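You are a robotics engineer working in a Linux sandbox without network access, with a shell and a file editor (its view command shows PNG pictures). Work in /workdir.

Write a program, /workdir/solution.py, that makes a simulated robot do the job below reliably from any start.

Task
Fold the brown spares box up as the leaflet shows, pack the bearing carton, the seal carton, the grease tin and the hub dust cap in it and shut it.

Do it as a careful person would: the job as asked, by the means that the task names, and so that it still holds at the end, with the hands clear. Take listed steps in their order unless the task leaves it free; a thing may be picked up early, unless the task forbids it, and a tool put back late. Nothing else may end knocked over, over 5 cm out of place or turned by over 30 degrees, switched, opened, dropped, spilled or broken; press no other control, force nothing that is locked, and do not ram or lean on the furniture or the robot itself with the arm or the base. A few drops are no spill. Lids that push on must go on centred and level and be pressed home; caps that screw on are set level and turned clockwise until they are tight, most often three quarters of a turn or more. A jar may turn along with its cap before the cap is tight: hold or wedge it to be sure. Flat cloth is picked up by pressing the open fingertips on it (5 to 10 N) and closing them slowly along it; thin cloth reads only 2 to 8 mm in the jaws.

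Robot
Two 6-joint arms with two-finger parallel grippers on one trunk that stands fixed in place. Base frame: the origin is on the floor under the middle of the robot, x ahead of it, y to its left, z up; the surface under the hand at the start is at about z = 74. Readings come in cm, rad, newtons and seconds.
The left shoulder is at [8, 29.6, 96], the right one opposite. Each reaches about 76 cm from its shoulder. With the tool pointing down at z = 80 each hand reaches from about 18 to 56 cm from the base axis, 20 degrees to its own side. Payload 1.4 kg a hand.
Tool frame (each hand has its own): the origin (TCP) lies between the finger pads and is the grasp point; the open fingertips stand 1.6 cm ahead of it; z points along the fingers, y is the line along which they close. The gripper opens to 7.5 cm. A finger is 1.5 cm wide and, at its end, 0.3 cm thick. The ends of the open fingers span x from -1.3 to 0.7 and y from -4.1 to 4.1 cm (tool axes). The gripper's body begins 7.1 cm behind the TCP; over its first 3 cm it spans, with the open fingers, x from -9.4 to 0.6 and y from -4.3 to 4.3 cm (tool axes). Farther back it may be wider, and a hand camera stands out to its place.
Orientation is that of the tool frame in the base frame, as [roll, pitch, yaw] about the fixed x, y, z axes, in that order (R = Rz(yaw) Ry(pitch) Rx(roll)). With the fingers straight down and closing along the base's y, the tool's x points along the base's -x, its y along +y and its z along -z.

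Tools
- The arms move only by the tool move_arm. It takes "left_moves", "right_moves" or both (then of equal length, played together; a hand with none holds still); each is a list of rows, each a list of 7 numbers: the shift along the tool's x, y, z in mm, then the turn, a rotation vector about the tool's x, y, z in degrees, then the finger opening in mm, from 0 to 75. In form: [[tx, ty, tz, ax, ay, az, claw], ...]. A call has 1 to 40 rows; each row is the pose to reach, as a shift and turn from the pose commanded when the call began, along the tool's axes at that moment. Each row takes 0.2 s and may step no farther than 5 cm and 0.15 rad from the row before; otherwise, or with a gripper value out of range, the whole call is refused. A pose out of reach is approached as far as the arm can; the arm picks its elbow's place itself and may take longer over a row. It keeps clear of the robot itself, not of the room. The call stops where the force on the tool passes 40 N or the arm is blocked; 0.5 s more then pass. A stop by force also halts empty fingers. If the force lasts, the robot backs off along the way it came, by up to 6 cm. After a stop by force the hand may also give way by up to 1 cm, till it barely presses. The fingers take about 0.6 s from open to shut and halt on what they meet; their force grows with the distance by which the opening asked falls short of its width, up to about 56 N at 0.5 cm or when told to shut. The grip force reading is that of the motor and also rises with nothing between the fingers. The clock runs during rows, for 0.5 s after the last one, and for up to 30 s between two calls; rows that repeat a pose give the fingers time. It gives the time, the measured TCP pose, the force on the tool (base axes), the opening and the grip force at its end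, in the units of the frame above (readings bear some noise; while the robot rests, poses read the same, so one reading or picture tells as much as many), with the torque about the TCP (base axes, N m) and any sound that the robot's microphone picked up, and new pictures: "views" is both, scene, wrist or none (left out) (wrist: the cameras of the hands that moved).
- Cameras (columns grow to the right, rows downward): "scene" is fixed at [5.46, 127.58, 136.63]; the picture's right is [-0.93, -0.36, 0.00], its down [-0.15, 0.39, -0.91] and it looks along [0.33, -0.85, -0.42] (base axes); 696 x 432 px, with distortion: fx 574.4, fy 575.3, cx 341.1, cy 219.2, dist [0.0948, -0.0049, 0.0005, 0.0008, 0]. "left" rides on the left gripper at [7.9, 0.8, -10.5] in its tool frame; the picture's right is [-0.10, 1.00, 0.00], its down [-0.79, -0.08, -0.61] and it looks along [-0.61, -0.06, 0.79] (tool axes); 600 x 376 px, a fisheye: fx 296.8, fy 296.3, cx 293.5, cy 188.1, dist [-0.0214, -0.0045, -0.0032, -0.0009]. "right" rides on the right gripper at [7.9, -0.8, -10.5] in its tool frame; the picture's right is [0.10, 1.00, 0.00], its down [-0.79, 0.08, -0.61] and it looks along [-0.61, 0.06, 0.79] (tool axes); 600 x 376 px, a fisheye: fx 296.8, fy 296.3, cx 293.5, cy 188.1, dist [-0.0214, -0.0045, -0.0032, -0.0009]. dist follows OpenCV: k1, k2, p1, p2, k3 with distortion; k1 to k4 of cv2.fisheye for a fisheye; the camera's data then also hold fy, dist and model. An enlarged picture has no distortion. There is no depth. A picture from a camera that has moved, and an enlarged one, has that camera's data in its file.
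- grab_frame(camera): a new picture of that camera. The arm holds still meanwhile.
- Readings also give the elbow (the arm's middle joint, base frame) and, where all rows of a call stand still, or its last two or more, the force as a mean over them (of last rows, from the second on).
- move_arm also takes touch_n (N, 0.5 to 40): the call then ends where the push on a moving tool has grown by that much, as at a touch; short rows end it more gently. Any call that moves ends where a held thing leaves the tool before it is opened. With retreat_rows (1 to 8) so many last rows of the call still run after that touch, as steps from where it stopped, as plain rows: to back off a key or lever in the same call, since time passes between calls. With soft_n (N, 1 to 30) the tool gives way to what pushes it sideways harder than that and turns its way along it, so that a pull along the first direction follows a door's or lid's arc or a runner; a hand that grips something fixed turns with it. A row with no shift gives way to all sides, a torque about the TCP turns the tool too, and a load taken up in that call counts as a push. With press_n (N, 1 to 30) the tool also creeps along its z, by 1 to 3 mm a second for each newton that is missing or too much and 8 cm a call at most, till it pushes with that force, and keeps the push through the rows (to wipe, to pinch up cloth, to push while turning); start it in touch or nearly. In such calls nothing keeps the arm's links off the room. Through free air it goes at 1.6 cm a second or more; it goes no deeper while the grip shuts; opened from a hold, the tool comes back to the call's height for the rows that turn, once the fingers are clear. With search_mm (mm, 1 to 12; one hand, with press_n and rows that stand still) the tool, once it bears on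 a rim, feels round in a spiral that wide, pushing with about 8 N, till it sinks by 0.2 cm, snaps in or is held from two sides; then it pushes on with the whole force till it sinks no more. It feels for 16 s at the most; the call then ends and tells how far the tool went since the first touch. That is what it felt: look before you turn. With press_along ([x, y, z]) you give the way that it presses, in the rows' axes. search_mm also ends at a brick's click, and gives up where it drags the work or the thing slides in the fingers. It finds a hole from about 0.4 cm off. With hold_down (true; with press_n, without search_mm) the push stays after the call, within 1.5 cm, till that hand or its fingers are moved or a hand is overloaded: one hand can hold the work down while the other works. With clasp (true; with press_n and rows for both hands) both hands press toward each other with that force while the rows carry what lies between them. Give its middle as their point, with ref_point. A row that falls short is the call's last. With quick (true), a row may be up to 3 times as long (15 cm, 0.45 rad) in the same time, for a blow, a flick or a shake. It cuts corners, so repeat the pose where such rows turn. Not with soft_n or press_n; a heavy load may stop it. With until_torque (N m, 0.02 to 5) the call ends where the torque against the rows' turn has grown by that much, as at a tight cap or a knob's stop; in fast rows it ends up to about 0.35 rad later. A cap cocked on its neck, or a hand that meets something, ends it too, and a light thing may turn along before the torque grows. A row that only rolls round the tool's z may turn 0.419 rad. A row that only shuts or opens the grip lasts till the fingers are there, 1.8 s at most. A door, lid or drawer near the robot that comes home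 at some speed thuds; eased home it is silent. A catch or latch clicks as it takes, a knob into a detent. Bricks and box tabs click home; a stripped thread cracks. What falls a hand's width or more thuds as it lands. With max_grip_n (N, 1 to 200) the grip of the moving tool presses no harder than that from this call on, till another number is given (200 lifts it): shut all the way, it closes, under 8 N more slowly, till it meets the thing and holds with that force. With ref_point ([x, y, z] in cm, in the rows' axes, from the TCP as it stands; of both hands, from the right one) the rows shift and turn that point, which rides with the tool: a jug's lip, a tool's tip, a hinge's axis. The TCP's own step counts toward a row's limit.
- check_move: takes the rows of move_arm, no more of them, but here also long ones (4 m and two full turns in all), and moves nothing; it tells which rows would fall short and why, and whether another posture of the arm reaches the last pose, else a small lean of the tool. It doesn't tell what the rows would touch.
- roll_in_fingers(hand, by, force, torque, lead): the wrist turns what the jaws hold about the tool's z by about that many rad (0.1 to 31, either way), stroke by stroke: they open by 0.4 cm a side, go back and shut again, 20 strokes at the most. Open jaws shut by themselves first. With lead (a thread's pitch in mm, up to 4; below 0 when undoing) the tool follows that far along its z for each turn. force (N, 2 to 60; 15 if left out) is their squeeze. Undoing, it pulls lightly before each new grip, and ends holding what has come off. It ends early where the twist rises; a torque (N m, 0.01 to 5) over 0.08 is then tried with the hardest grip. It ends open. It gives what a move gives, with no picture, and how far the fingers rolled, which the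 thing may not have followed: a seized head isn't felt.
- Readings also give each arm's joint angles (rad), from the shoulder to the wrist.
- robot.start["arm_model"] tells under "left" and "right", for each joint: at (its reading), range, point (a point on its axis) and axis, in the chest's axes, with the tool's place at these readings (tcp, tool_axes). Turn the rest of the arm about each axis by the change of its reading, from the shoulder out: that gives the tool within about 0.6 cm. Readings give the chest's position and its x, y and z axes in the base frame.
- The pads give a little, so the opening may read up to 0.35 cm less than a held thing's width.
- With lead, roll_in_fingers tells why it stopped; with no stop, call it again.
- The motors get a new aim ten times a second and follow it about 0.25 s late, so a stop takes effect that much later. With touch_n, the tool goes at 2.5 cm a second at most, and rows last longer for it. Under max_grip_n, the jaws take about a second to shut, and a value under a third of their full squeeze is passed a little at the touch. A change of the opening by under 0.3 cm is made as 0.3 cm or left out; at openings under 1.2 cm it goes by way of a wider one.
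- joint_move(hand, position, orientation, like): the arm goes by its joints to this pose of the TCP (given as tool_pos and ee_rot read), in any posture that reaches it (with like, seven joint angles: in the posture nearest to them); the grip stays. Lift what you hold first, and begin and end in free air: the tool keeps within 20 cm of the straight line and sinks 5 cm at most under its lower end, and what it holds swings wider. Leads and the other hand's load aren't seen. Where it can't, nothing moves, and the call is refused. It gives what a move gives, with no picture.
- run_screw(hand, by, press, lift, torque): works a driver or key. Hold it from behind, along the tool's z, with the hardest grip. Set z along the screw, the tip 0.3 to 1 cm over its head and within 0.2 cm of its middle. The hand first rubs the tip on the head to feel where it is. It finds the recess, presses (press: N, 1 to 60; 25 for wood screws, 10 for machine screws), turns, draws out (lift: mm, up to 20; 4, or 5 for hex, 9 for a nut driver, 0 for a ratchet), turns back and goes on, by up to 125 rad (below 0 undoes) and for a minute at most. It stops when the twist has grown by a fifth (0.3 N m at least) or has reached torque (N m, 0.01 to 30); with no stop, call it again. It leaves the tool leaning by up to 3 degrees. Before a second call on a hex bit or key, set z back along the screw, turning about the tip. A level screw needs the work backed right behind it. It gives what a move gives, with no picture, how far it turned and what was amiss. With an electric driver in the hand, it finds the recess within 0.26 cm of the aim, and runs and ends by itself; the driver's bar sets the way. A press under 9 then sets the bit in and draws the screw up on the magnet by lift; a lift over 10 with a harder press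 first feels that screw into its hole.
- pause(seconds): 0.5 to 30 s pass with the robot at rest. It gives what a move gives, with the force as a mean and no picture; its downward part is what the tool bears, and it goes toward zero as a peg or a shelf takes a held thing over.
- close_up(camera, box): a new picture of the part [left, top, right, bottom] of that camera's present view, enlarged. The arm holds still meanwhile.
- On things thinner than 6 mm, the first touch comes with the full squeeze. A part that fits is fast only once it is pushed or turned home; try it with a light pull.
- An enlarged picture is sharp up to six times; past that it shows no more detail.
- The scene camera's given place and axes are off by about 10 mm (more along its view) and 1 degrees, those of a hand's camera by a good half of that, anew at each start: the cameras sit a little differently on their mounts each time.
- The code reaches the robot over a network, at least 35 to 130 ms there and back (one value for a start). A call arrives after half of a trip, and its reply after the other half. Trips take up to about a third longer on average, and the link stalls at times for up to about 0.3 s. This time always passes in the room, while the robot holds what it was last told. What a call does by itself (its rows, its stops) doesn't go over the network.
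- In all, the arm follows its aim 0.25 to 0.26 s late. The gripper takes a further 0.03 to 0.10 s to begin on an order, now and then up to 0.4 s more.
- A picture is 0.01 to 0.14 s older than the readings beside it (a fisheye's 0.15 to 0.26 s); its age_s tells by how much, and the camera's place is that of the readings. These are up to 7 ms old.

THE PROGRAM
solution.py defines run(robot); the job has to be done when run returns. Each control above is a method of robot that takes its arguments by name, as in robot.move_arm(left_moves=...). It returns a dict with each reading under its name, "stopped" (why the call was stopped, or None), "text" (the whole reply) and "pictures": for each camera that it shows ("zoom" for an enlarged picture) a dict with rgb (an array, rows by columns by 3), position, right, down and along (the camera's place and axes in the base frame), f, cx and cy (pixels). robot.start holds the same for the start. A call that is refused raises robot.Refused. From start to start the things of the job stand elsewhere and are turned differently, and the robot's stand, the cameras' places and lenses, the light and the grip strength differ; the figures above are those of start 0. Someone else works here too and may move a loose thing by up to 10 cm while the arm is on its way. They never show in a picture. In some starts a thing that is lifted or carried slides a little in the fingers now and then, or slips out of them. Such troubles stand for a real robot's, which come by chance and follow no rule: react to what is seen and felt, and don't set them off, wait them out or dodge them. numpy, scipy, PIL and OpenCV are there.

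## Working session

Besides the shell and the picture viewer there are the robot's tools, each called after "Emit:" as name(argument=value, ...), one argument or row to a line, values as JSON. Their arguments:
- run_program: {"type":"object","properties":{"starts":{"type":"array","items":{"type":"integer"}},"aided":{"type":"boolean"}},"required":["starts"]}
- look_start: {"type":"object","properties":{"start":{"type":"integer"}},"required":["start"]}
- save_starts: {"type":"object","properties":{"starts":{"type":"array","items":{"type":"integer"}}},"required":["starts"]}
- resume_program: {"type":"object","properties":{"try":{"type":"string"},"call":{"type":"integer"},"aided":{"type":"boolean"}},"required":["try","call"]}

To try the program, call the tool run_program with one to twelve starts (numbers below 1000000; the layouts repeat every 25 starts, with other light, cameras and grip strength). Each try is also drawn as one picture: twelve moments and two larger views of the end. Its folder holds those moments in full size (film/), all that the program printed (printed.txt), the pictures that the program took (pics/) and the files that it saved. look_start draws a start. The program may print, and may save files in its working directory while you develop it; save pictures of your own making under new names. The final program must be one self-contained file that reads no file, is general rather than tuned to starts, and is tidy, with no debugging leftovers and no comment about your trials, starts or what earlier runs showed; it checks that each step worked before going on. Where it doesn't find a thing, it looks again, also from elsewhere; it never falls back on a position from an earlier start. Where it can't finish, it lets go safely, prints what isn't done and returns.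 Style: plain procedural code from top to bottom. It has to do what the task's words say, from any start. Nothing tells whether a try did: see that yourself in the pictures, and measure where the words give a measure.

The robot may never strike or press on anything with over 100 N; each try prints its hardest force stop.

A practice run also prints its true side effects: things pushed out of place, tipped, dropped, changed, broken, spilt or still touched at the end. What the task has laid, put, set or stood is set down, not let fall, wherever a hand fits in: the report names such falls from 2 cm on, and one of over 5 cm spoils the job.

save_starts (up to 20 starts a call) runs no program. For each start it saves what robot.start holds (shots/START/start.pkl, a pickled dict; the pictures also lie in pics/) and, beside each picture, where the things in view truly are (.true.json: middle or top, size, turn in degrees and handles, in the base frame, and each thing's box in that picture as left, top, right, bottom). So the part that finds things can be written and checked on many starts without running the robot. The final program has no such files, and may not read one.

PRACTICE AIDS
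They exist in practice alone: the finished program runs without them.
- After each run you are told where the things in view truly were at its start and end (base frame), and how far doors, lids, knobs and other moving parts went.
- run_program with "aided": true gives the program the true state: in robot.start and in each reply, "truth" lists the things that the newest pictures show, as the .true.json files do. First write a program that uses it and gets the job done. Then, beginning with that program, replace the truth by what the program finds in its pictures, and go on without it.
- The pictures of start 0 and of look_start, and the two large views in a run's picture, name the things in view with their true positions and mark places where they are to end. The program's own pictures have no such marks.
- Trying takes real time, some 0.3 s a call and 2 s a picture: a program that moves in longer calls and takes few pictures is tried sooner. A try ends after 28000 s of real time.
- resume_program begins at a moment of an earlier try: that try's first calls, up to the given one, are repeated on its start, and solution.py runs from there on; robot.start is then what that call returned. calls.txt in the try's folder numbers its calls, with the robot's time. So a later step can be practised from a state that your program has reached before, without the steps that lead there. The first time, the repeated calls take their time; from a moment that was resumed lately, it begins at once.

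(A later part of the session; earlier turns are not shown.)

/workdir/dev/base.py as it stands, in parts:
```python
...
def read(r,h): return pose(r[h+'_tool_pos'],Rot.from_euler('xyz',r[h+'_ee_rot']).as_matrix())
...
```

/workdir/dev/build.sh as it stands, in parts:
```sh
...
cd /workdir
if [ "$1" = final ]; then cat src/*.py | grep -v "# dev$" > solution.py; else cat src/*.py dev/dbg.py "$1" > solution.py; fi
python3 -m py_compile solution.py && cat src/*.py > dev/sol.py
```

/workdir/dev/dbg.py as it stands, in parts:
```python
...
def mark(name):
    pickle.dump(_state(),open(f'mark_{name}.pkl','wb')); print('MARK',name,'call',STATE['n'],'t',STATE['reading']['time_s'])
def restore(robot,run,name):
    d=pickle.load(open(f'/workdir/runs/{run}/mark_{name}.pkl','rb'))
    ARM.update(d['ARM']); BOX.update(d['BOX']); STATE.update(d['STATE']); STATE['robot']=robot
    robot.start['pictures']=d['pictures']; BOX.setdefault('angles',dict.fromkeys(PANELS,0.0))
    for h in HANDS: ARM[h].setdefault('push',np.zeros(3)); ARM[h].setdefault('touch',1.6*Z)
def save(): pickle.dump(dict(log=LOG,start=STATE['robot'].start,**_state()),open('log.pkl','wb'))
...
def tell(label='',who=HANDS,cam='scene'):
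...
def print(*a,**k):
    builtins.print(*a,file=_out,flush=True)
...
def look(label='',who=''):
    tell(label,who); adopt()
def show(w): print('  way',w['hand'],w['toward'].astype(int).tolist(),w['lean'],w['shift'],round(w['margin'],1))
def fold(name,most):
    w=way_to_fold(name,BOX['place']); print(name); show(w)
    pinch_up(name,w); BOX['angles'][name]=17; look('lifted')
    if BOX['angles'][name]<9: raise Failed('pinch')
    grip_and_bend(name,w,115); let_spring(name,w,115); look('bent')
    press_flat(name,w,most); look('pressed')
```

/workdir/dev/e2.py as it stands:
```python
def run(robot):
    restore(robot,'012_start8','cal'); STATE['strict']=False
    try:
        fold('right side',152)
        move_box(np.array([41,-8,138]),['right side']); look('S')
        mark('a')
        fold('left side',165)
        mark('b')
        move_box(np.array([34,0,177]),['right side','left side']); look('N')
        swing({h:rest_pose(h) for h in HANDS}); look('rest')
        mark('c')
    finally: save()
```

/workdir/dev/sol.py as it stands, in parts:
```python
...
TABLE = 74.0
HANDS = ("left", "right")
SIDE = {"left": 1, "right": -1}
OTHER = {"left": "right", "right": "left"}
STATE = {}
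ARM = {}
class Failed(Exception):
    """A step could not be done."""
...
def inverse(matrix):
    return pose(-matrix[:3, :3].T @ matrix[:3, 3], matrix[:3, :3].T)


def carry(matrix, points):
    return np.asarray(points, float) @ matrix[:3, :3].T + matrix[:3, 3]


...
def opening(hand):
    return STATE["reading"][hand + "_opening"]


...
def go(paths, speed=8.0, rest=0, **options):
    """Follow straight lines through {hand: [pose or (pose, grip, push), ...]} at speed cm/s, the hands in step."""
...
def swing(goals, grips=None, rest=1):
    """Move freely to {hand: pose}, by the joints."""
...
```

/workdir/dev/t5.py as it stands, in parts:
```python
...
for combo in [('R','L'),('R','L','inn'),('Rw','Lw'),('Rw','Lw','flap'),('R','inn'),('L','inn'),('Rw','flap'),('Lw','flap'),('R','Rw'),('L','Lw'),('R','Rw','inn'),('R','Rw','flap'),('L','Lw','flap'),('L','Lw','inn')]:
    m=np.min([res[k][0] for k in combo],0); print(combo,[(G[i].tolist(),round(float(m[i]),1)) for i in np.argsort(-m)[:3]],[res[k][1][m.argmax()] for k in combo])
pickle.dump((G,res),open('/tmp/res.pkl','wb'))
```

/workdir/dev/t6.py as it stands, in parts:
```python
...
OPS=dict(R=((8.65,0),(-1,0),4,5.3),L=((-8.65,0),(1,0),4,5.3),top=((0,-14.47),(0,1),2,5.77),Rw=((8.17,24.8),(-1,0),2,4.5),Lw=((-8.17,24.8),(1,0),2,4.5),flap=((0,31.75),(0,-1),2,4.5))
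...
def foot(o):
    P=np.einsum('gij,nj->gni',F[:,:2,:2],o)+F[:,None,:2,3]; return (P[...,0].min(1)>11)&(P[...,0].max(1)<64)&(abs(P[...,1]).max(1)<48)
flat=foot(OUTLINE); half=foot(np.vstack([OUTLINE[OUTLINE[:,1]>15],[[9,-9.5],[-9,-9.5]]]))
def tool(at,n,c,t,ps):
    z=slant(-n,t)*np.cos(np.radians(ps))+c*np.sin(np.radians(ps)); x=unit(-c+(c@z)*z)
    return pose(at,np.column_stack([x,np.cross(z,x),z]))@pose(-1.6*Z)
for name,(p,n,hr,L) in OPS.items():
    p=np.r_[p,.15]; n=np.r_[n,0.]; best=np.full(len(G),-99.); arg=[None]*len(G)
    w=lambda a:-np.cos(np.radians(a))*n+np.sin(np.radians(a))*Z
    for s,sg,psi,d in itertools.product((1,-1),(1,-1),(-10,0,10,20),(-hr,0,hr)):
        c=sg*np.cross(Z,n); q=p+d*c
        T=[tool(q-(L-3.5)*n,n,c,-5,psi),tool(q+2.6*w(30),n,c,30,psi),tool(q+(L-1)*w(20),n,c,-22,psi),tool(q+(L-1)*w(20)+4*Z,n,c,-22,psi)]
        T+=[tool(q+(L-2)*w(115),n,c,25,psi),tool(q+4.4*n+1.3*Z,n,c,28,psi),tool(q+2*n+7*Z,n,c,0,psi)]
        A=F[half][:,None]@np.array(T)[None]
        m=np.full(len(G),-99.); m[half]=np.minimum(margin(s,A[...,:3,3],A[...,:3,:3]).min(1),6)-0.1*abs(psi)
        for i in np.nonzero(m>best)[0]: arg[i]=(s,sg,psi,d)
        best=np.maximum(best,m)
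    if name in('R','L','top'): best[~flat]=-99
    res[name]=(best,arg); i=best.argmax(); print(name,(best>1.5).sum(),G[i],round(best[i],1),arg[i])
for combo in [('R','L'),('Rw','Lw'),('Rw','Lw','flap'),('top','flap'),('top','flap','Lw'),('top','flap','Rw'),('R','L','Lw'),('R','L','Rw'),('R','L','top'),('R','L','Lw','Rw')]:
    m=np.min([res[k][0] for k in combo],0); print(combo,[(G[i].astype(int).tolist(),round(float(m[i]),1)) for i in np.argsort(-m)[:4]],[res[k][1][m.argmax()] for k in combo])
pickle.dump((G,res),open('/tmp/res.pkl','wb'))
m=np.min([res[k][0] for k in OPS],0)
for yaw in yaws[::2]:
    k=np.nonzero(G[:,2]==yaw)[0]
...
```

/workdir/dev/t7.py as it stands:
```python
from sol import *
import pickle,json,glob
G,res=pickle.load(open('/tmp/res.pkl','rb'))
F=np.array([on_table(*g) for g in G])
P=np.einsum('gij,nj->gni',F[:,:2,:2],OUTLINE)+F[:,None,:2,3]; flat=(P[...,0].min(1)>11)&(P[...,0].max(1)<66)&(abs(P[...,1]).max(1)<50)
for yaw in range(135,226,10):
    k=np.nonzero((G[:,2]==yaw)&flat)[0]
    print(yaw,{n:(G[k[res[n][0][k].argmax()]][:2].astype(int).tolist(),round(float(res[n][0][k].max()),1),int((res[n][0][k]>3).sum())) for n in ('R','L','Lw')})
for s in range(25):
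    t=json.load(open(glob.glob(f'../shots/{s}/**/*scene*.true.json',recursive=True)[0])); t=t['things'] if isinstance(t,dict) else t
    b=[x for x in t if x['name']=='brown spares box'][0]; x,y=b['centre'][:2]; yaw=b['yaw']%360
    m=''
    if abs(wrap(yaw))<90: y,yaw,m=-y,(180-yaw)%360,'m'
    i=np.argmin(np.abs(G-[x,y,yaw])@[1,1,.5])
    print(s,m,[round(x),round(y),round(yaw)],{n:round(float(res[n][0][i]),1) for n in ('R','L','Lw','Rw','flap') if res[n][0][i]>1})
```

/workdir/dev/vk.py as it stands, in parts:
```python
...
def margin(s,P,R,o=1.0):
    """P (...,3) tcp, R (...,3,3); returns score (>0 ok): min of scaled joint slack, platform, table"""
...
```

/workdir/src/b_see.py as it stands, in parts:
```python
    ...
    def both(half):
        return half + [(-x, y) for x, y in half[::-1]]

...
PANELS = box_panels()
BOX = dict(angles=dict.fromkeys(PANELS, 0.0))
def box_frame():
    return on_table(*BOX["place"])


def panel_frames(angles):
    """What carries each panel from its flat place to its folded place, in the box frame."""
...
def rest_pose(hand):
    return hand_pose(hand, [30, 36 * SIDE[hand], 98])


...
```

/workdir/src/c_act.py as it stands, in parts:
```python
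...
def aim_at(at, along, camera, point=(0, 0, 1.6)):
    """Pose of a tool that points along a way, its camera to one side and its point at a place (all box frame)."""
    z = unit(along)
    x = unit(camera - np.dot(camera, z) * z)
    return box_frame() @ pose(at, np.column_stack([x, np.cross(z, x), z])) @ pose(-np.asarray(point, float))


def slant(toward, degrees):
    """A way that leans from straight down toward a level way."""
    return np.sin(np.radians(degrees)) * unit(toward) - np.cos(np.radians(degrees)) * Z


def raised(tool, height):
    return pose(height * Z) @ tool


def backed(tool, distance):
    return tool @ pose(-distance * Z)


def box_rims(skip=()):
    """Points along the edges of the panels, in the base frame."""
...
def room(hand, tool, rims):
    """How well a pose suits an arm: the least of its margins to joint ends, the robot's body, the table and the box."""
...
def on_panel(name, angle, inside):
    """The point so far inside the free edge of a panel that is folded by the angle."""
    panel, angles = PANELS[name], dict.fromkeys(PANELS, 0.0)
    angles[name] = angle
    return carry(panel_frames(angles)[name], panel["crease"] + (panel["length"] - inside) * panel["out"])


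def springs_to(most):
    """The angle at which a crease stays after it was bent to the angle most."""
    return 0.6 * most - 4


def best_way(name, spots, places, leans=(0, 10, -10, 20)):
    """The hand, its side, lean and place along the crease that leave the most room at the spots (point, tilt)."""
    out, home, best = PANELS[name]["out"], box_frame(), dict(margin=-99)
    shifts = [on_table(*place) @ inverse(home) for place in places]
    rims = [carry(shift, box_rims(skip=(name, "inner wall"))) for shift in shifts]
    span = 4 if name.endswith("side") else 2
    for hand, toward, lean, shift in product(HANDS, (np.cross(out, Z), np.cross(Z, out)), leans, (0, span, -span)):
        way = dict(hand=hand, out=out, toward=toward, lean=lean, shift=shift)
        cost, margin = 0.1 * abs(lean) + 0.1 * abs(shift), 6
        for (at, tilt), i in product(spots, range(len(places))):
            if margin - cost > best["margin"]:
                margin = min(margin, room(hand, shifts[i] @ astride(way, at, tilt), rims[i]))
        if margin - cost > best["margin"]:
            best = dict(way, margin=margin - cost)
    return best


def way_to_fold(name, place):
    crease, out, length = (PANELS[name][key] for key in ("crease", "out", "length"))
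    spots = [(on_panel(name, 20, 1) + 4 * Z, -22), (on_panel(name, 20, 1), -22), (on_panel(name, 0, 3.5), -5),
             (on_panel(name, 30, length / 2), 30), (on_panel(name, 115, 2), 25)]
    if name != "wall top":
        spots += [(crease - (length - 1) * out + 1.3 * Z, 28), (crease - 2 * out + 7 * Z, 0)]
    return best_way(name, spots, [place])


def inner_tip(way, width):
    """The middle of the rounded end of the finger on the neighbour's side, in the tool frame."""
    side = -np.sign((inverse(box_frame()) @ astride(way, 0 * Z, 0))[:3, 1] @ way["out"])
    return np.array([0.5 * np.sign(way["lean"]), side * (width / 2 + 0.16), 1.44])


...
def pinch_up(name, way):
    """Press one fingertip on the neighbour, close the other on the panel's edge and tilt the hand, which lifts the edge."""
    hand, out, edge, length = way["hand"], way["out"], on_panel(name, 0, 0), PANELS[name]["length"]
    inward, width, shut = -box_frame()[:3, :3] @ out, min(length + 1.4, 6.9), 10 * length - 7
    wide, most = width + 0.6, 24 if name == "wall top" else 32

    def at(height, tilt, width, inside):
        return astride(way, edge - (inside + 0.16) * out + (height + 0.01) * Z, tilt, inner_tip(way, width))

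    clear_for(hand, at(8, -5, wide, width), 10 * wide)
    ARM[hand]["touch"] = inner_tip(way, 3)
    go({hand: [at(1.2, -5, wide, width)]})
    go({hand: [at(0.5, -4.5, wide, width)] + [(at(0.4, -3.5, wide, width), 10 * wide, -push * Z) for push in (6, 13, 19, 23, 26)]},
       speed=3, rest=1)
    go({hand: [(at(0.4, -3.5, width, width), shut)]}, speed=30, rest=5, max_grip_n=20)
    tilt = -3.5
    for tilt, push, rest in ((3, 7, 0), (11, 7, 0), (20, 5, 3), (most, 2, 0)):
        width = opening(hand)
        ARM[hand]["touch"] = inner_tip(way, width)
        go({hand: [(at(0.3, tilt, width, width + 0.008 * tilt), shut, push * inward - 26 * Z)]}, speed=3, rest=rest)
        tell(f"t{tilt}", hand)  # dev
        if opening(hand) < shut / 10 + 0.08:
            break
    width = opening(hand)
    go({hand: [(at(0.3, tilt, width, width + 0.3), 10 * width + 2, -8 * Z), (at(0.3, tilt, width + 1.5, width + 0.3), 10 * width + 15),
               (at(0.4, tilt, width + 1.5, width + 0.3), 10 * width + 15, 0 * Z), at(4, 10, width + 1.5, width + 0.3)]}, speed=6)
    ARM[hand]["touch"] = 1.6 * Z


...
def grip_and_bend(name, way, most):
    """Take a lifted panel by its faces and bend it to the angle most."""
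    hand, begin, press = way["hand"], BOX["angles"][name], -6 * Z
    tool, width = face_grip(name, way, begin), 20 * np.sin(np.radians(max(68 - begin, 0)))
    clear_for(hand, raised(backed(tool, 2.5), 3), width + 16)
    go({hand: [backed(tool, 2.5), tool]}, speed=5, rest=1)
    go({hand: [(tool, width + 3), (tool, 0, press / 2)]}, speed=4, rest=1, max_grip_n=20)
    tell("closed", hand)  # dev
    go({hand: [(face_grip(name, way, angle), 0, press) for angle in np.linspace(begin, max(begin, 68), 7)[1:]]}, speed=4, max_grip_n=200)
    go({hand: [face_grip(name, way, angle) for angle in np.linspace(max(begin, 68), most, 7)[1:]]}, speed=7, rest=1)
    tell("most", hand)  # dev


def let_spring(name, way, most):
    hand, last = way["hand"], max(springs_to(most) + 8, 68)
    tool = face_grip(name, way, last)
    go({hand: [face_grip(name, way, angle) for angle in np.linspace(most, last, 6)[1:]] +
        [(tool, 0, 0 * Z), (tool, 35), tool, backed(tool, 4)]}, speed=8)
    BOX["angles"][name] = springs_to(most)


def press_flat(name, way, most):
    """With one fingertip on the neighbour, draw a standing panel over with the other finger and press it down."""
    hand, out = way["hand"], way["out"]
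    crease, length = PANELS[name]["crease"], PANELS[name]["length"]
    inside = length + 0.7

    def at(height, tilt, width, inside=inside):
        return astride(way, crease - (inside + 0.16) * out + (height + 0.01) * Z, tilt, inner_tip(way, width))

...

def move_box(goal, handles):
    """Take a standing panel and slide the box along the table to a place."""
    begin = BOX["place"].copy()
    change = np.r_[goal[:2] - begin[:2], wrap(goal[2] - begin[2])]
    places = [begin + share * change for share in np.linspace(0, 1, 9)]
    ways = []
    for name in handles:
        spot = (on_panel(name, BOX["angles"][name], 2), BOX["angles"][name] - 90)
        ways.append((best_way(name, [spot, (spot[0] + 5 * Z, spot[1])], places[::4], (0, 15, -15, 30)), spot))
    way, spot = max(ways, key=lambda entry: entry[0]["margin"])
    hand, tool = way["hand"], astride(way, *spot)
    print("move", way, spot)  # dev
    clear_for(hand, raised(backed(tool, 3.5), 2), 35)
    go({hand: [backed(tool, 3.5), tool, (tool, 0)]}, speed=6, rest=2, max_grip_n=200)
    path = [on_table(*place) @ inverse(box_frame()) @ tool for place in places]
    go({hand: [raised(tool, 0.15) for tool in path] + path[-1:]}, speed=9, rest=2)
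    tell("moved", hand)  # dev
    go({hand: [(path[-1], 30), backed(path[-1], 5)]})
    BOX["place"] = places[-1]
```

Emit:
resume_program(
  try="012_start8",
  call=45,
  aided=true,
)

```text
start 8: the program crashed; ended at 121 s after 14 calls; force stops 0; side effects: none; picture: runs/036_start8/film.png
truly, at the start (base frame, cm): brown spares box middle [44.7, 5.0, 74.1], turned 176.0 degrees; bearing carton middle [57.9, 33.8, 75.0], turned -130.0 degrees; brown spares box inside top [44.7, 4.8, 74.3], turned 176.0 degrees; seal carton middle [35.3, 32.0, 74.9], turned -110.0 degrees; grease tin middle [41.4, -41.4, 75.1], turned 3.0 degrees; hub dust cap middle [50.4, -45.9, 75.1], turned -155.0 degrees; brown spares box right back ear middle [32.5, -5.9, 74.1], turned to 0.0 degrees (shut 90.0, open 0.0); brown spares box right lid wing middle [32.7, -17.7, 74.1], turned to 0.0 degrees (shut 90.0, open 0.0); brown spares box back wall middle [43.8, -6.8, 74.1], turned to -0.0 degrees (shut 90.0, open 0.0); brown spares box lid middle [43.0, -18.1, 74.1], turned to 0.0 degrees (shut 90.0, open 0.0); brown spares box right side middle [33.4, 5.8, 74.1], turned to 0.0 degrees (shut 90.0, open 0.0); brown spares box lid flap middle [42.2, -28.9, 74.1], turned to 0.0 degrees (shut 90.0, open 0.0); brown spares box left lid wing middle [53.2, -19.2, 74.1], turned to 0.0 degrees (shut 90.0, open 0.0); brown spares box left back ear middle [55.1, -7.6, 74.1], turned to 0.0 degrees (shut 90.0, open 0.0); brown spares box right front ear middle [34.3, 17.5, 74.1], turned to -0.0 degrees (shut 90.0, open 0.0); brown spares box left side middle [56.0, 4.1, 74.1], turned to 0.0 degrees (shut 90.0, open 0.0)
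truly, at the end (base frame, cm): brown spares box middle [44.3, 5.0, 74.1], turned 176.0 degrees; bearing carton middle [57.9, 33.8, 75.0], turned -130.0 degrees; brown spares box inside top [44.3, 4.8, 74.3], turned 176.0 degrees; seal carton middle [35.3, 32.0, 74.9], turned -110.0 degrees; grease tin middle [41.4, -41.4, 75.1], turned 3.0 degrees; hub dust cap middle [50.4, -45.9, 75.1], turned -155.0 degrees; brown spares box right side middle [33.1, 5.7, 74.6], turned to 8.9 degrees (shut 90.0, open 0.0); brown spares box right front ear middle [33.9, 17.5, 74.6], turned to 0.0 degrees (shut 90.0, open 0.0); brown spares box front wall middle [45.1, 16.8, 74.2], turned to 0.0 degrees (shut 90.0, open 0.0); brown spares box right back ear middle [32.3, -6.0, 74.6], turned to 0.0 degrees (shut 90.0, open 0.0); brown spares box wall top middle [45.3, 19.8, 74.2], turned to -0.0 degrees (shut 90.0, open 0.0); brown spares box inner wall middle [45.5, 22.7, 74.2], turned to -0.0 degrees (shut 90.0, open 0.0); brown spares box back wall middle [43.6, -6.8, 74.1], turned to -0.0 degrees (shut 90.0, open 0.0); brown spares box left side middle [55.6, 4.2, 74.1], turned to -0.0 degrees (shut 90.0, open 0.0); brown spares box left front ear middle [56.4, 16.0, 74.2], turned to 0.0 degrees (shut 90.0, open 0.0); brown spares box right lid wing middle [32.5, -17.8, 74.2], turned to 0.0 degrees (shut 90.0, open 0.0)
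truly, parts that move: brown spares box right back ear turns from 90 (shut) to 0 (open) degrees: 0 at the start, 0 to 0 on the way, 0 at the end; brown spares box right lid wing turns from 90 (shut) to 0 (open) degrees: 0 at the start, 0 to 0 on the way, 0 at the end; brown spares box back wall turns from 90 (shut) to 0 (open) degrees: -0 at the start, -0 to 0.1 on the way, -0 at the end; brown spares box lid turns from 90 (shut) to 0 (open) degrees: 0 at the start, 0 to 0 on the way, 0 at the end; brown spares box right side turns from 90 (shut) to 0 (open) degrees: 0 at the start, 0 to 34.1 on the way, 8.9 at the end; brown spares box lid flap turns from 90 (shut) to 0 (open) degrees: 0 at the start, 0 to 0 on the way, 0 at the end; brown spares box left lid wing turns from 90 (shut) to 0 (open) degrees: 0 at the start, 0 to 0 on the way, 0 at the end; brown spares box left back ear turns from 90 (shut) to 0 (open) degrees: 0 at the start, 0 to 0.1 on the way, 0.1 at the end
Traceback (most recent call last):
  File "solution.py", line 957, in run
    fold('right side',152)
    ~~~~^^^^^^^^^^^^^^^^^^
  File "solution.py", line 951, in fold
    if BOX['angles'][name]<9: raise Failed('pinch')
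                              ^^^^^^^^^^^^^^^^^^^^^
<run_path>.Failed: pinch
```

```bash
cd /workdir; dev/o
```

```text
/workdir/runs/036_start8
right side
  way left [0, -1, 0] -10 4 0.3
[51] t3: box 44.4,5.0,176 R=7 | l tip(7.91 -4.27 0.14) rot(-1 -1 -0) F(-6 -1 -22) o5.92 g18
[53] t11: box 44.4,5.0,176 R=15 | l tip(7.84 -4.25 0.20) rot(-1 0 -0) F(-6 -1 -20) o5.87 g16
[55] t20: box 44.4,5.0,176 R=23 | l tip(8.32 -4.19 0.08) rot(-1 -1 -1) F(-5 -1 -22) o4.85 g12
[57] t32: box 44.4,5.0,176 R=34 | l tip(8.71 -4.15 0.26) rot(-1 0 -1) F(-3 -0 -22) o4.85 g11
[59] lifted: box 44.3,5.0,176 R=9 |
```

```bash
cd /workdir; python3 - <<'EOF'
s=open('src/c_act.py').read()
s=s.replace('''    wide, most = width + 0.6, 24 if name == "wall top" else 32
''','''    wide = width + 0.6
''')
s=s.replace('''    tilt = -3.5
    for tilt, push, rest in ((3, 7, 0), (11, 7, 0), (20, 5, 3), (most, 2, 0)):
        width = opening(hand)
        ARM[hand]["touch"] = inner_tip(way, width)
        go({hand: [(at(0.3, tilt, width, width + 0.008 * tilt), shut, push * inward - 26 * Z)]}, speed=3, rest=rest)
''','''    for tilt, press, push, rest in ((3, 26, 7, 0), (11, 26, 7, 0), (20, 26, 5, 3), (44, 20, 1, 1), (24, 16, 0, 0)):
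        width = opening(hand)
        ARM[hand]["touch"] = inner_tip(way, width)
        go({hand: [(at(0.3, tilt, width, width + 0.008 * tilt), shut, push * inward - press * Z)]}, speed=4, rest=rest)
''')
s=s.replace("(on_panel(name, 30, length / 2), 30), (on","(on_panel(name, 44, length / 2), 44), (on")
open('src/c_act.py','w').write(s)
s=open('dev/dbg.py').read()
s=s.replace("if BOX['angles'][name]<9: raise Failed('pinch')","if BOX['angles'][name]<9: raise Failed('pinch')")
open('dev/dbg.py','w').write(s)
EOF
sed -i "s/    finally: save()/    except Failed as e: print('FAILED',e)\n    finally: save()/" dev/e2.py; dev/dry dev/e2.py
```

```text
right side
  way left [0, -1, 0] -10 4 -2.9
move {'hand': 'left', 'out': array([1., 0., 0.]), 'toward': array([0., 1., 0.]), 'lean': 0, 'shift': 0, 'margin': 6.0} (array([8.81120424, 0.        , 3.44606025]), -2.799999999999997)
left side
  way right [0, -1, 0] 20 0 4.0
move {'hand': 'right', 'out': array([-1.,  0.,  0.]), 'toward': array([ 0., -1.,  0.]), 'lean': 0, 'shift': 0, 'margin': 6.0} (array([-8.36238605,  0.        ,  3.4374425 ]), 5.0)
dry end t 221
```

Emit:
resume_program(
  try="012_start8",
  call=45,
  aided=true,
)

```text
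start 8: the program ran to its end; ended at 246 s after 79 calls; force stops 0; side effects: none; picture: runs/037_start8/film.png
truly, at the start (base frame, cm): brown spares box middle [44.7, 5.0, 74.1], turned 176.0 degrees; bearing carton middle [57.9, 33.8, 75.0], turned -130.0 degrees; brown spares box inside top [44.7, 4.8, 74.3], turned 176.0 degrees; seal carton middle [35.3, 32.0, 74.9], turned -110.0 degrees; grease tin middle [41.4, -41.4, 75.1], turned 3.0 degrees; hub dust cap middle [50.4, -45.9, 75.1], turned -155.0 degrees; brown spares box right back ear middle [32.5, -5.9, 74.1], turned to 0.0 degrees (shut 90.0, open 0.0); brown spares box right lid wing middle [32.7, -17.7, 74.1], turned to 0.0 degrees (shut 90.0, open 0.0); brown spares box back wall middle [43.8, -6.8, 74.1], turned to -0.0 degrees (shut 90.0, open 0.0); brown spares box lid middle [43.0, -18.1, 74.1], turned to 0.0 degrees (shut 90.0, open 0.0); brown spares box right side middle [33.4, 5.8, 74.1], turned to 0.0 degrees (shut 90.0, open 0.0); brown spares box lid flap middle [42.2, -28.9, 74.1], turned to 0.0 degrees (shut 90.0, open 0.0); brown spares box left lid wing middle [53.2, -19.2, 74.1], turned to 0.0 degrees (shut 90.0, open 0.0); brown spares box left back ear middle [55.1, -7.6, 74.1], turned to 0.0 degrees (shut 90.0, open 0.0); brown spares box right front ear middle [34.3, 17.5, 74.1], turned to -0.0 degrees (shut 90.0, open 0.0); brown spares box left side middle [56.0, 4.1, 74.1], turned to 0.0 degrees (shut 90.0, open 0.0)
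truly, at the end (base frame, cm): brown spares box middle [33.2, 0.7, 74.1], turned 177.0 degrees; bearing carton middle [57.9, 33.8, 75.0], turned -130.0 degrees; brown spares box inside top [33.2, 0.6, 74.3], turned 177.0 degrees; seal carton middle [35.3, 32.0, 74.9], turned -110.0 degrees; grease tin middle [41.4, -41.4, 75.1], turned 3.0 degrees; hub dust cap middle [50.4, -45.9, 75.1], turned -155.0 degrees; brown spares box lid flap middle [31.3, -33.2, 74.2], turned to 0.0 degrees (shut 90.0, open 0.0); brown spares box lid middle [31.9, -22.3, 74.1], turned to -0.0 degrees (shut 90.0, open 0.0); brown spares box right lid wing middle [21.6, -22.1, 74.2], turned to 0.1 degrees (shut 90.0, open 0.0); brown spares box left lid wing middle [42.1, -23.3, 74.2], turned to 0.1 degrees (shut 90.0, open 0.0); brown spares box inner wall middle [34.3, 18.5, 74.2], turned to -0.0 degrees (shut 90.0, open 0.0); brown spares box right front ear middle [24.2, 13.0, 76.6], turned to 0.0 degrees (shut 90.0, open 0.0); brown spares box wall top middle [34.1, 15.5, 74.2], turned to -0.0 degrees (shut 90.0, open 0.0); brown spares box right back ear middle [22.8, -10.4, 76.6], turned to 0.0 degrees (shut 90.0, open 0.0); brown spares box front wall middle [33.9, 12.5, 74.2], turned to 0.4 degrees (shut 90.0, open 0.0); brown spares box back wall middle [32.5, -11.1, 74.1], turned to 0.0 degrees (shut 90.0, open 0.0)
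truly, parts that move: brown spares box right back ear turns from 90 (shut) to 0 (open) degrees: 0 at the start, 0 to 0 on the way, 0 at the end; brown spares box right lid wing turns from 90 (shut) to 0 (open) degrees: 0 at the start, 0 to 0.1 on the way, 0.1 at the end; brown spares box back wall turns from 90 (shut) to 0 (open) degrees: -0 at the start, -0.2 to 0.1 on the way, 0 at the end; brown spares box lid turns from 90 (shut) to 0 (open) degrees: 0 at the start, -0.1 to 0 on the way, -0 at the end; brown spares box right side turns from 90 (shut) to 0 (open) degrees: 0 at the start, 0 to 124.6 on the way, 65 at the end; brown spares box lid flap turns from 90 (shut) to 0 (open) degrees: 0 at the start, 0 to 0 on the way, 0 at the end; brown spares box left lid wing turns from 90 (shut) to 0 (open) degrees: 0 at the start, 0 to 0.1 on the way, 0.1 at the end; brown spares box left back ear turns from 90 (shut) to 0 (open) degrees: 0 at the start, 0 to 0.5 on the way, -0 at the end
```

```bash
cd /workdir; dev/o
```

```text
/workdir/runs/037_start8
right side
  way left [0, -1, 0] -10 4 -2.9
[51] t3: box 44.4,5.0,176 R=7 | l tip(7.86 -4.27 0.17) rot(-1 -1 -0) F(-6 -0 -23) o5.98 g18
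[53] t11: box 44.4,5.0,176 R=15 | l tip(7.91 -4.25 0.19) rot(-1 -0 -1) F(-6 -0 -22) o5.66 g16
[55] t20: box 44.4,5.0,176 R=23 | l tip(8.44 -4.19 0.12) rot(-1 -0 -1) F(-5 -1 -21) o4.83 g12
the left hand is at the end of its reach [0.34 1.18 1.13 1.58 1.22 1.72]
[57] t44: box 44.4,5.0,176 R=46 | l tip(8.61 -4.09 0.30) rot(-0 1 -1) F(-3 -0 -16) o4.83 g12
[59] t24: box 44.4,5.0,176 R=26 | l tip(8.88 -4.15 0.44) rot(-0 0 -1) F(0 0 -18) o4.83 g12
[61] lifted: box 44.4,5.0,176 R=17 |
[65] closed: box 45.0,4.6,176 R=20 | l tip(12.01 -3.64 1.06) rot(1 1 0) F(-2 2 -8) o1.5 g16
[68] most: box 45.8,4.4,177 R=112 | l tip(5.80 -3.55 4.11) rot(1 3 1) F(1 -0 -6) o0.2 g50
[70] bent: box 45.8,4.4,177 R=57 |
[73] down: box 47.0,4.1,175 R=57 | l tip(6.26 -4.26 0.38) rot(-1 -0 -1) F(1 -0 -15) o7.46 g0
[75] flat: box 47.1,4.1,175 R=125 | l tip(4.11 -4.18 0.97) rot(-1 0 -2) F(-2 -1 -16) o3.26 g2
[77] pressed: box 47.1,4.1,175 R=66 |
move {'hand': 'left', 'out': array([1., 0., 0.]), 'toward': array([0., 1., 0.]), 'lean': 0, 'shift': -4, 'margin': 5.6} (array([10.00274601,  0.        ,  3.15999638]), -24.200000000000003)
[81] moved: box 40.1,-7.8,138 R=66 | l tip(11.55 3.28 3.12) rot(0 -0 0) F(-1 1 -1) o0.2 g50
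[83] S: box 40.1,-7.8,138 R=66 |
MARK a call 83 t 169.4
left side
  way right [0, -1, 0] 20 0 4.0
[90] t3: box 40.2,-7.9,138 L=8 R=66 | r tip(-7.52 0.60 0.21) rot(1 1 -0) F(7 -0 -25) o5.83 g14
[92] t11: box 40.2,-7.9,138 L=15 R=66 | r tip(-7.84 0.61 0.13) rot(1 -1 -0) F(7 -0 -25) o5.44 g13
[94] t20: box 40.2,-7.8,138 L=23 R=66 | r tip(-8.30 0.60 0.07) rot(1 -0 -0) F(6 1 -20) o4.83 g10
[96] t44: box 40.2,-7.8,138 L=46 R=66 | r tip(-8.48 0.50 -0.01) rot(1 -0 -0) F(2 0 -18) o4.83 g11
[98] t24: box 40.2,-7.8,138 L=27 R=66 | r tip(-8.68 0.07 0.37) rot(0 0 -1) F(-0 -0 -20) o4.83 g11
[100] lifted: box 40.2,-7.8,138 L=17 R=66 |
[104] closed: box 40.0,-7.7,139 L=18 R=66 | r tip(-12.47 -0.02 1.19) rot(-0 -1 -0) F(1 -1 -7) o1.89 g17
[107] most: box 40.0,-7.6,139 L=114 R=66 | r tip(-6.67 -0.06 3.92) rot(-0 -1 1) F(-2 -1 -6) o0.2 g50
[109] bent: box 40.2,-7.6,138 L=58 R=65 |
[112] down: box 38.9,-6.5,140 L=56 R=65 | r tip(-6.06 0.27 0.48) rot(0 -0 -0) F(-0 -1 -23) o7.48 g0
[114] flat: box 38.6,-6.4,140 L=133 R=65 | r tip(-3.93 0.33 0.67) rot(1 2 -1) F(1 0 -19) o2.3 g4
[116] pressed: box 38.6,-6.4,140 L=70 R=65 |
MARK b call 116 t 229.6
move {'hand': 'right', 'out': array([-1.,  0.,  0.]), 'toward': array([ 0., -1.,  0.]), 'lean': 30, 'shift': -4, 'margin': np.float64(2.540924069139044)} (array([-9.79488765,  0.        ,  3.24503348]), -20.299999999999997)
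[120] moved: box 33.2,0.7,177 L=70 R=65 | r tip(-1.71 -4.40 3.15) rot(-0 0 0) F(1 -0 -0) o0.2 g50
[122] N: box 33.2,0.7,177 L=70 R=65 |
[124] rest: box 33.2,0.7,177 |
MARK c call 124 t 245.3
```

```bash
cd /workdir/dev; python3 - <<'EOF'
s=open('t6.py').read()
a=s.index('for name,(p,n,hr,L) in OPS.items():'); b=s.index("for combo in")
s=s[:a]+'''for name,(p,n,hr,L) in OPS.items():
    p=np.r_[p,.15]; n=np.r_[n,0.]; both=[]; args=[]
    w=lambda a:-np.cos(np.radians(a))*n+np.sin(np.radians(a))*Z
    for phase in (0,1):
        best=np.full(len(G),-99.); arg=[None]*len(G)
        for s,sg,psi,d in itertools.product((1,-1),(1,-1),(-10,0,10,20) if phase==0 else (-15,0,15,30),(-hr,0,hr)):
            c=sg*np.cross(Z,n); q=p+d*c
            if phase==0: T=[tool(q-(L-3.5)*n,n,c,-5,psi),tool(q-(L-3.5)*n+5*Z,n,c,-5,psi),tool(q+L/2*w(44),n,c,44,psi)]
            else: T=[tool(q+(L-1)*w(20),n,c,-22,psi),tool(q+(L-1)*w(20)+4*Z,n,c,-22,psi),tool(q+(L-2)*w(120),n,c,30,psi)]+([tool(q+(L-2)*w(150),n,c,60,psi)] if name!='top' else [])
            A=F[half][:,None]@np.array(T)[None]
            m=np.full(len(G),-99.); m[half]=np.minimum(margin(s,A[...,:3,3],A[...,:3,:3]).min(1),6)-(0.1,0.04)[phase]*abs(psi)
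            for i in np.nonzero(m>best)[0]: arg[i]=(s,sg,psi,d)
            best=np.maximum(best,m)
        both.append(best); args.append(arg)
    best=np.minimum(*both); arg=list(zip(*args))
    if name in('R','L','top'): best[~flat]=-99
    res[name]=(best,arg); i=best.argmax(); print(name,(best>1.5).sum(),G[i],round(best[i],1),arg[i])
'''+s[b:s.index("m=np.min([res[k][0] for k in OPS],0)")]
s=s.replace("P[...,0].max(1)<64","P[...,0].max(1)<66").replace("[:4]],[res","[:3]],[res")
open('t6.py','w').write(s)
EOF
python3 t6.py; python3 t7.py | head -10
```

```text
R 421 [ 43.  -8. 135.] 5.4 ((-1, 1, 0, -4), (-1, 1, 15, 4))
L 1346 [ 33.  10. 230.] 5.9 ((1, 1, 0, 0), (1, 1, 0, 4))
top 4337 [ 31.  -2. 165.] 6.0 ((1, 1, 0, 2), (1, 1, 0, 2))
Rw 880 [ 24.  14. 235.] 4.3 ((1, -1, 10, -2), (1, -1, 15, -2))
Lw 2073 [ 49.   4. 140.] 5.2 ((-1, -1, 0, -2), (-1, -1, 0, 2))
flap 4773 [ 24. -10. 205.] 5.2 ((-1, -1, 0, 0), (-1, -1, 0, 2))
('R', 'L') [([45, -2, 130], 5.4), ([45, -10, 130], 5.4), ([45, -4, 130], 5.4)] [((-1, 1, 0, -4), (-1, 1, 15, 4)), ((-1, -1, 0, -4), (-1, -1, 15, -4))]
('Rw', 'Lw') [([27, 18, 240], 4.3), ([27, 20, 225], 4.3), ([27, 20, 235], 4.3)] [((1, -1, 10, -2), (1, -1, 15, -2)), ((1, 1, 10, -2), (1, 1, 15, -2))]
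('Rw', 'Lw', 'flap') [([26, 18, 225], 4.3), ([26, 20, 225], 4.3), ([25, 16, 225], 4.3)] [((1, -1, 0, -2), (1, -1, 15, 2)), ((1, 1, 10, -2), (1, 1, 15, -2)), ((-1, -1, 0, -2), (-1, -1, 15, -2))]
('top', 'flap') [([31, 2, 180], 5.2), ([36, 0, 175], 5.2), ([31, 4, 180], 5.2)] [((1, 1, 0, 2), (1, 1, 0, 2)), ((-1, -1, 0, 2), (-1, -1, 0, 2))]
('top', 'flap', 'Lw') [([47, 24, 155], 2.1), ([47, 26, 155], 2.1), ([47, 22, 160], 1.8)] [((1, 1, 10, -2), (1, 1, 30, -2)), ((1, -1, 0, 0), (1, -1, 15, 2)), ((-1, -1, 0, -2), (-1, -1, 15, -2))]
('top', 'flap', 'Rw') [([35, 26, 205], 1.8), ([35, 20, 205], 1.8), ([34, 24, 200], 1.8)] [((1, 1, -10, 2), (1, 1, -15, 2)), ((-1, -1, 10, -2), (-1, -1, 30, -2)), ((1, -1, 20, -2), (1, -1, 30, 2))]
('R', 'L', 'Lw') [([47, -2, 145], 3.8), ([46, -2, 145], 3.8), ([46, -4, 145], 3.8)] [((-1, 1, 10, -4), (-1, 1, 30, 0)), ((-1, -1, 10, -4), (-1, -1, 30, -4)), ((-1, -1, 0, -2), (-1, -1, 0, 2))]
('R', 'L', 'Rw') [([35, 16, 225], 0.2), ([35, 14, 225], 0.2), ([35, 18, 225], 0.2)] [((1, -1, -10, 4), (1, -1, 0, 4)), ((1, 1, 0, -4), (1, 1, 15, 4)), ((1, -1, 20, -2), (1, -1, 30, -2))]
('R', 'L', 'top') [([42, -2, 135], 4.8), ([42, 0, 135], 4.6), ([45, -4, 135], 4.0)] [((-1, 1, 0, 0), (-1, 1, 15, 4)), ((-1, -1, 0, -4), (-1, -1, 15, -4)), ((1, 1, 10, -2), (1, 1, 30, -2))]
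('R', 'L', 'Lw', 'Rw') [([34, 18, 225], -0.8), ([34, 20, 225], -0.8), ([34, 24, 225], -0.8)] [((1, -1, -10, 4), (1, -1, 0, 4)), ((1, 1, 0, -4), (1, 1, 15, 4)), ((1, 1, 20, -2), (1, 1, 30, -2)), ((1, -1, 20, -2), (1, -1, 30, -2))]
135 {'R': ([43, -8], 5.4, 50), 'L': ([42, -16], 5.4, 73), 'Lw': ([45, -16], -0.1, 0)}
145 {'R': ([43, -14], 3.8, 84), 'L': ([40, 0], 5.4, 123), 'Lw': ([46, 0], 4.5, 45)}
155 {'R': ([47, 2], 3.4, 7), 'L': ([41, -2], 3.6, 14), 'Lw': ([48, 16], 3.3, 6)}
165 {'R': ([40, -4], -0.6, 0), 'L': ([39, -8], 1.0, 0), 'Lw': ([46, 12], 1.8, 0)}
175 {'R': ([37, -8], -3.6, 0), 'L': ([36, -10], -0.8, 0), 'Lw': ([39, 16], -0.1, 0)}
185 {'R': ([35, 22], -3.5, 0), 'L': ([36, 14], -0.5, 0), 'Lw': ([34, 28], -0.5, 0)}
195 {'R': ([40, 2], -0.6, 0), 'L': ([38, 12], 1.0, 0), 'Lw': ([32, 28], 1.8, 0)}
205 {'R': ([42, -4], 2.1, 0), 'L': ([41, 2], 3.6, 13), 'Lw': ([29, 12], 1.8, 0)}
215 {'R': ([38, -2], 0.2, 0), 'L': ([35, 2], 5.4, 130), 'Lw': ([30, 12], 1.8, 0)}
225 {'R': ([35, 4], 0.2, 0), 'L': ([33, -6], 5.4, 76), 'Lw': ([32, 14], 1.8, 0)}
```

```bash
cd /workdir; cat dev/zc | head -20; ls runs/037*/pics | tail -3; python3 -c "
import cv2,glob
f=sorted(glob.glob('runs/037*/pics/*scene.png'))[-1]; im=cv2.imread(f); cv2.imwrite('/tmp/a.png',cv2.resize(im,None,fx=1.5,fy=1.5,interpolation=cv2.INTER_CUBIC))"
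```

```text
#!/usr/bin/env python3
# dev/zc cols first last [halfwidth cm] [x y z box frame] : crops of scene pictures round the box, last run
import sys,glob,os,pickle,numpy as np,cv2
sys.path.insert(0,'/workdir/dev')
from sol import *
a=sys.argv[1:]
d=max(glob.glob('/workdir/runs/*'),key=os.path.getmtime)
L=pickle.load(open(d+'/log.pkl','rb'))['log']
cols=int(a[0]); r=float(a[3]) if len(a)>3 else 20; at=[float(v) for v in a[4:7]] if len(a)>4 else [0,0,4]
ims=[]; W=1320//cols
for e in L:
    if not(int(a[1])<=e['n']<=int(a[2])): continue
    p=(e['r'].get('pictures') or {}).get('scene')
    if p is None: continue
    P=carry(on_table(*e['box']['place']),at); C=e['cams']['scene']
    u,v=project(p,C,P); s=p['f']*r/np.linalg.norm(P-C[:3,3])
    k=W/(2*s); M=np.array([[k,0,W/2-k*u],[0,k,W*.375-k*v]])
    im=cv2.warpAffine(p['rgb'],M,(W,int(W*.75)),flags=cv2.INTER_CUBIC); cv2.putText(im,str(e['n']),(3,14),0,0.5,(255,255,0),1); ims.append(im)
h,w=ims[0].shape[:2]; rows=(len(ims)+cols-1)//cols
o=np.zeros((h*rows,w*cols,3),np.uint8)
142_scene.png
144_scene.json
144_scene.png
```

View /tmp/a.png

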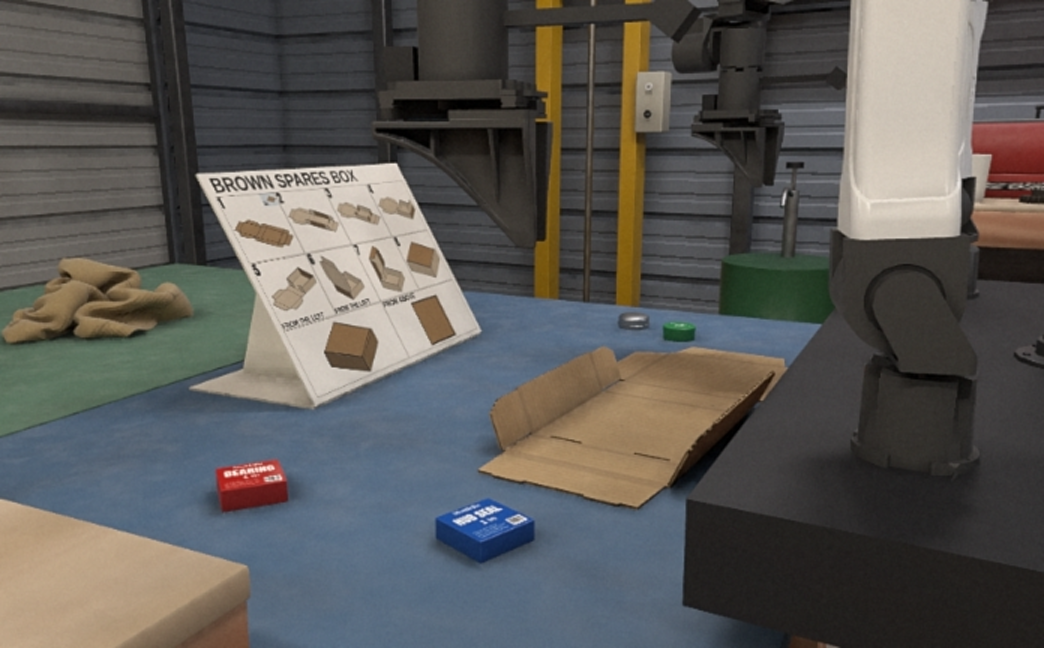

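```bash
cd /workdir; python3 - <<'EOF'
s=open('src/c_act.py').read()
a=s.index('def way_to_fold('); b=s.index('def inner_tip(')
s=s[:a]+'''def way_to_pinch(name, place):
    spots = [(on_panel(name, 44, PANELS[name]["length"] / 2), 44), (on_panel(name, 0, 3.5) + 5 * Z, -5), (on_panel(name, 0, 3.5), -5)]
    return best_way(name, spots, [place], (0, 10, -10, 20), 0.1)


def way_to_bend(name, place, most):
    begin = BOX["angles"][name]
    first = (on_panel(name, begin, 1.2), max(begin - 90, -22))
    spots = [(on_panel(name, most, 2), most - 90), (first[0] + 4 * Z, first[1]), first, (on_panel(name, 105, 2), 15)]
    return best_way(name, spots, [place], (0, 15, -15, 30), 0.04)


'''+s[b:]
s=s.replace("leans=(0, 10, -10, 20)):","leans, lean_cost):").replace("cost, margin = 0.1 * abs(lean) + 0.1 * abs(shift), 6","cost, margin = lean_cost * abs(lean) + 0.1 * abs(shift), 6")
s=s.replace("(0, 15, -15, 30)), spot))","(0, 15, -15, 30), 0.04), spot))")
s=s.replace("return 0.6 * most - 4","return 0.6 * most - 10")
a=s.index('def press_flat('); b=s.index('def move_box(')
s=s[:a]+s[b:]
s=s.replace("np.linspace(max(begin, 68), most, 7)[1:]]}, speed=7, rest=1)","np.linspace(max(begin, 68), most, 10)[1:]]}, speed=7, rest=3)")
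s+='''

def hold_down(hand, at, force, along=-Z):
    """Press the shut fingertips on a point of the box and leave them there."""
    shoulder = carry(inverse(box_frame()), [6, 30 * SIDE[hand], TABLE]) - at
    tool = aim_at(np.asarray(at, float), along, shoulder * [1, 1, 0])
    ARM[hand]["touch"] = 1.6 * Z
    swing({hand: raised(tool, 8)}, {hand: 0}, rest=0)
    go({hand: [raised(tool, 1)]})
    go({hand: [tool] + [(tool, 0, -share * force * Z) for share in (0.3, 0.6, 1)]}, speed=4)


def let_go(hand):
    tool = ARM[hand]["aim"]
    go({hand: [(tool, 0, 0 * Z), raised(tool, 8)]})


def ear_grip(name, angle, flip):
    """Pose that holds an ear by its faces from above, the camera toward the ear's end (flip 1) or its crease (-1)."""
    panel = PANELS[name]
    side = panel["parent"]
    frame = panel_frames({**BOX["angles"], name: angle, side: min(BOX["angles"][side], 88)})[name]
    up = PANELS[side]["out"]
    at = carry(frame, panel["crease"] + (3.6 - 0.3 * flip) * panel["out"] + 0.6 * up)
    return aim_at(at, frame[:3, :3] @ -up, flip * frame[:3, :3] @ panel["out"])


def turn_ear(name, hand, most):
    """Roll an ear inward as far as the wrist allows, at most to the angle most."""
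    begin, rims, best = BOX["angles"][name], box_rims(), (0, 0)
    for flip in (1, -1):
        reach = 0
        for angle in np.linspace(begin, most, 16):
            tool = ear_grip(name, angle, flip)
            if min(room(hand, tool, rims), room(hand, raised(tool, 3), rims)) < 0.5:
                break
            reach = angle
        print("  ear", name, hand, flip, round(reach))  # dev
        best = max(best, (reach, flip))
    most, flip = best
    if most < begin + 30:
        raise Failed(f"the {name} is out of reach")
    tool = ear_grip(name, begin, flip)
    swing({hand: raised(tool, 6)}, {hand: 26}, rest=0)
    go({hand: [backed(tool, 2.5), tool, (tool, 0)]}, speed=6, rest=2, max_grip_n=200)
    go({hand: [ear_grip(name, angle, flip) for angle in np.linspace(begin, most, 16)[1:]]}, speed=9, rest=3)
    tell("most", hand)  # dev
    last = springs_to(most) + 5
    tool = ear_grip(name, last, flip)
    go({hand: [ear_grip(name, angle, flip) for angle in np.linspace(most, last, 7)[1:]] + [(tool, 24), tool, backed(tool, 5)]}, speed=9)
    BOX["angles"][name] = springs_to(most)
'''
open('src/c_act.py','w').write(s)
s=open('dev/dbg.py').read()
s=s[:s.index('def fold(name,most):')]
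s+='''def lift(name):
    w=way_to_pinch(name,BOX['place']); print(name); show(w)
    pinch_up(name,w); BOX['angles'][name]=17; look('lifted')
def bend(name,most):
    w=way_to_bend(name,BOX['place'],most); print(name); show(w)
    grip_and_bend(name,w,most); let_spring(name,w,most); look('bent')
'''
open('dev/dbg.py','w').write(s)
EOF
cat > dev/e2.py <<'EOF'
def run(robot):
    restore(robot,'037_start8','b'); STATE['strict']=False
    try:
        move_box(np.array([43,-3,134]),['right side','left side']); look('S')
        bend('right side',150); bend('left side',158)
        lift('wall top')
        mark('a')
        move_box(np.array([35,0,180]),['right side','left side']); look('N')
        for hand,at,ears in (('left',(0,22,0.3),('right front ear','left front ear')),('right',(0,-12,0.3),('right back ear','left back ear'))):
            swing({hand:rest_pose(hand)})
            hold_down(OTHER[hand],at,10,slant(-np.sign(at[1])*Y,15))
            for name in ears:
                for k in range(2):
                    turn_ear(name,hand,155); look(name)
                    if BOX['angles'][name]>76: break
            let_go(OTHER[hand])
        swing({h:rest_pose(h) for h in HANDS}); look('rest')
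        mark('c')
    except Failed as e: print('FAILED',e)
    finally: save()
EOF
dev/dry dev/e2.py 40
```

```text
move {'hand': 'right', 'out': array([-1.,  0.,  0.]), 'toward': array([ 0., -1.,  0.]), 'lean': 15, 'shift': 0, 'margin': 5.4} (array([-9.79488765,  0.        ,  3.24503348]), -20.299999999999997)
right side
  way right [0, -1, 0] 15 0 4.9
left side
  way right [0, -1, 0] 15 0 -3.3
  ! grip_and_bend:781 bend:973 {'table': (-0.14, 'r rail row20/21')}
wall top
  way left [-1, 0, 0] 20 0 4.0
move {'hand': 'right', 'out': array([-1.,  0.,  0.]), 'toward': array([ 0., -1.,  0.]), 'lean': 15, 'shift': 0, 'margin': 5.4} (array([-8.94908751,  0.        ,  3.43641852]), -5.200000000000003)
  ear right front ear left 1 10
  ear right front ear left -1 0
FAILED the right front ear is out of reach
dry end t 311
```

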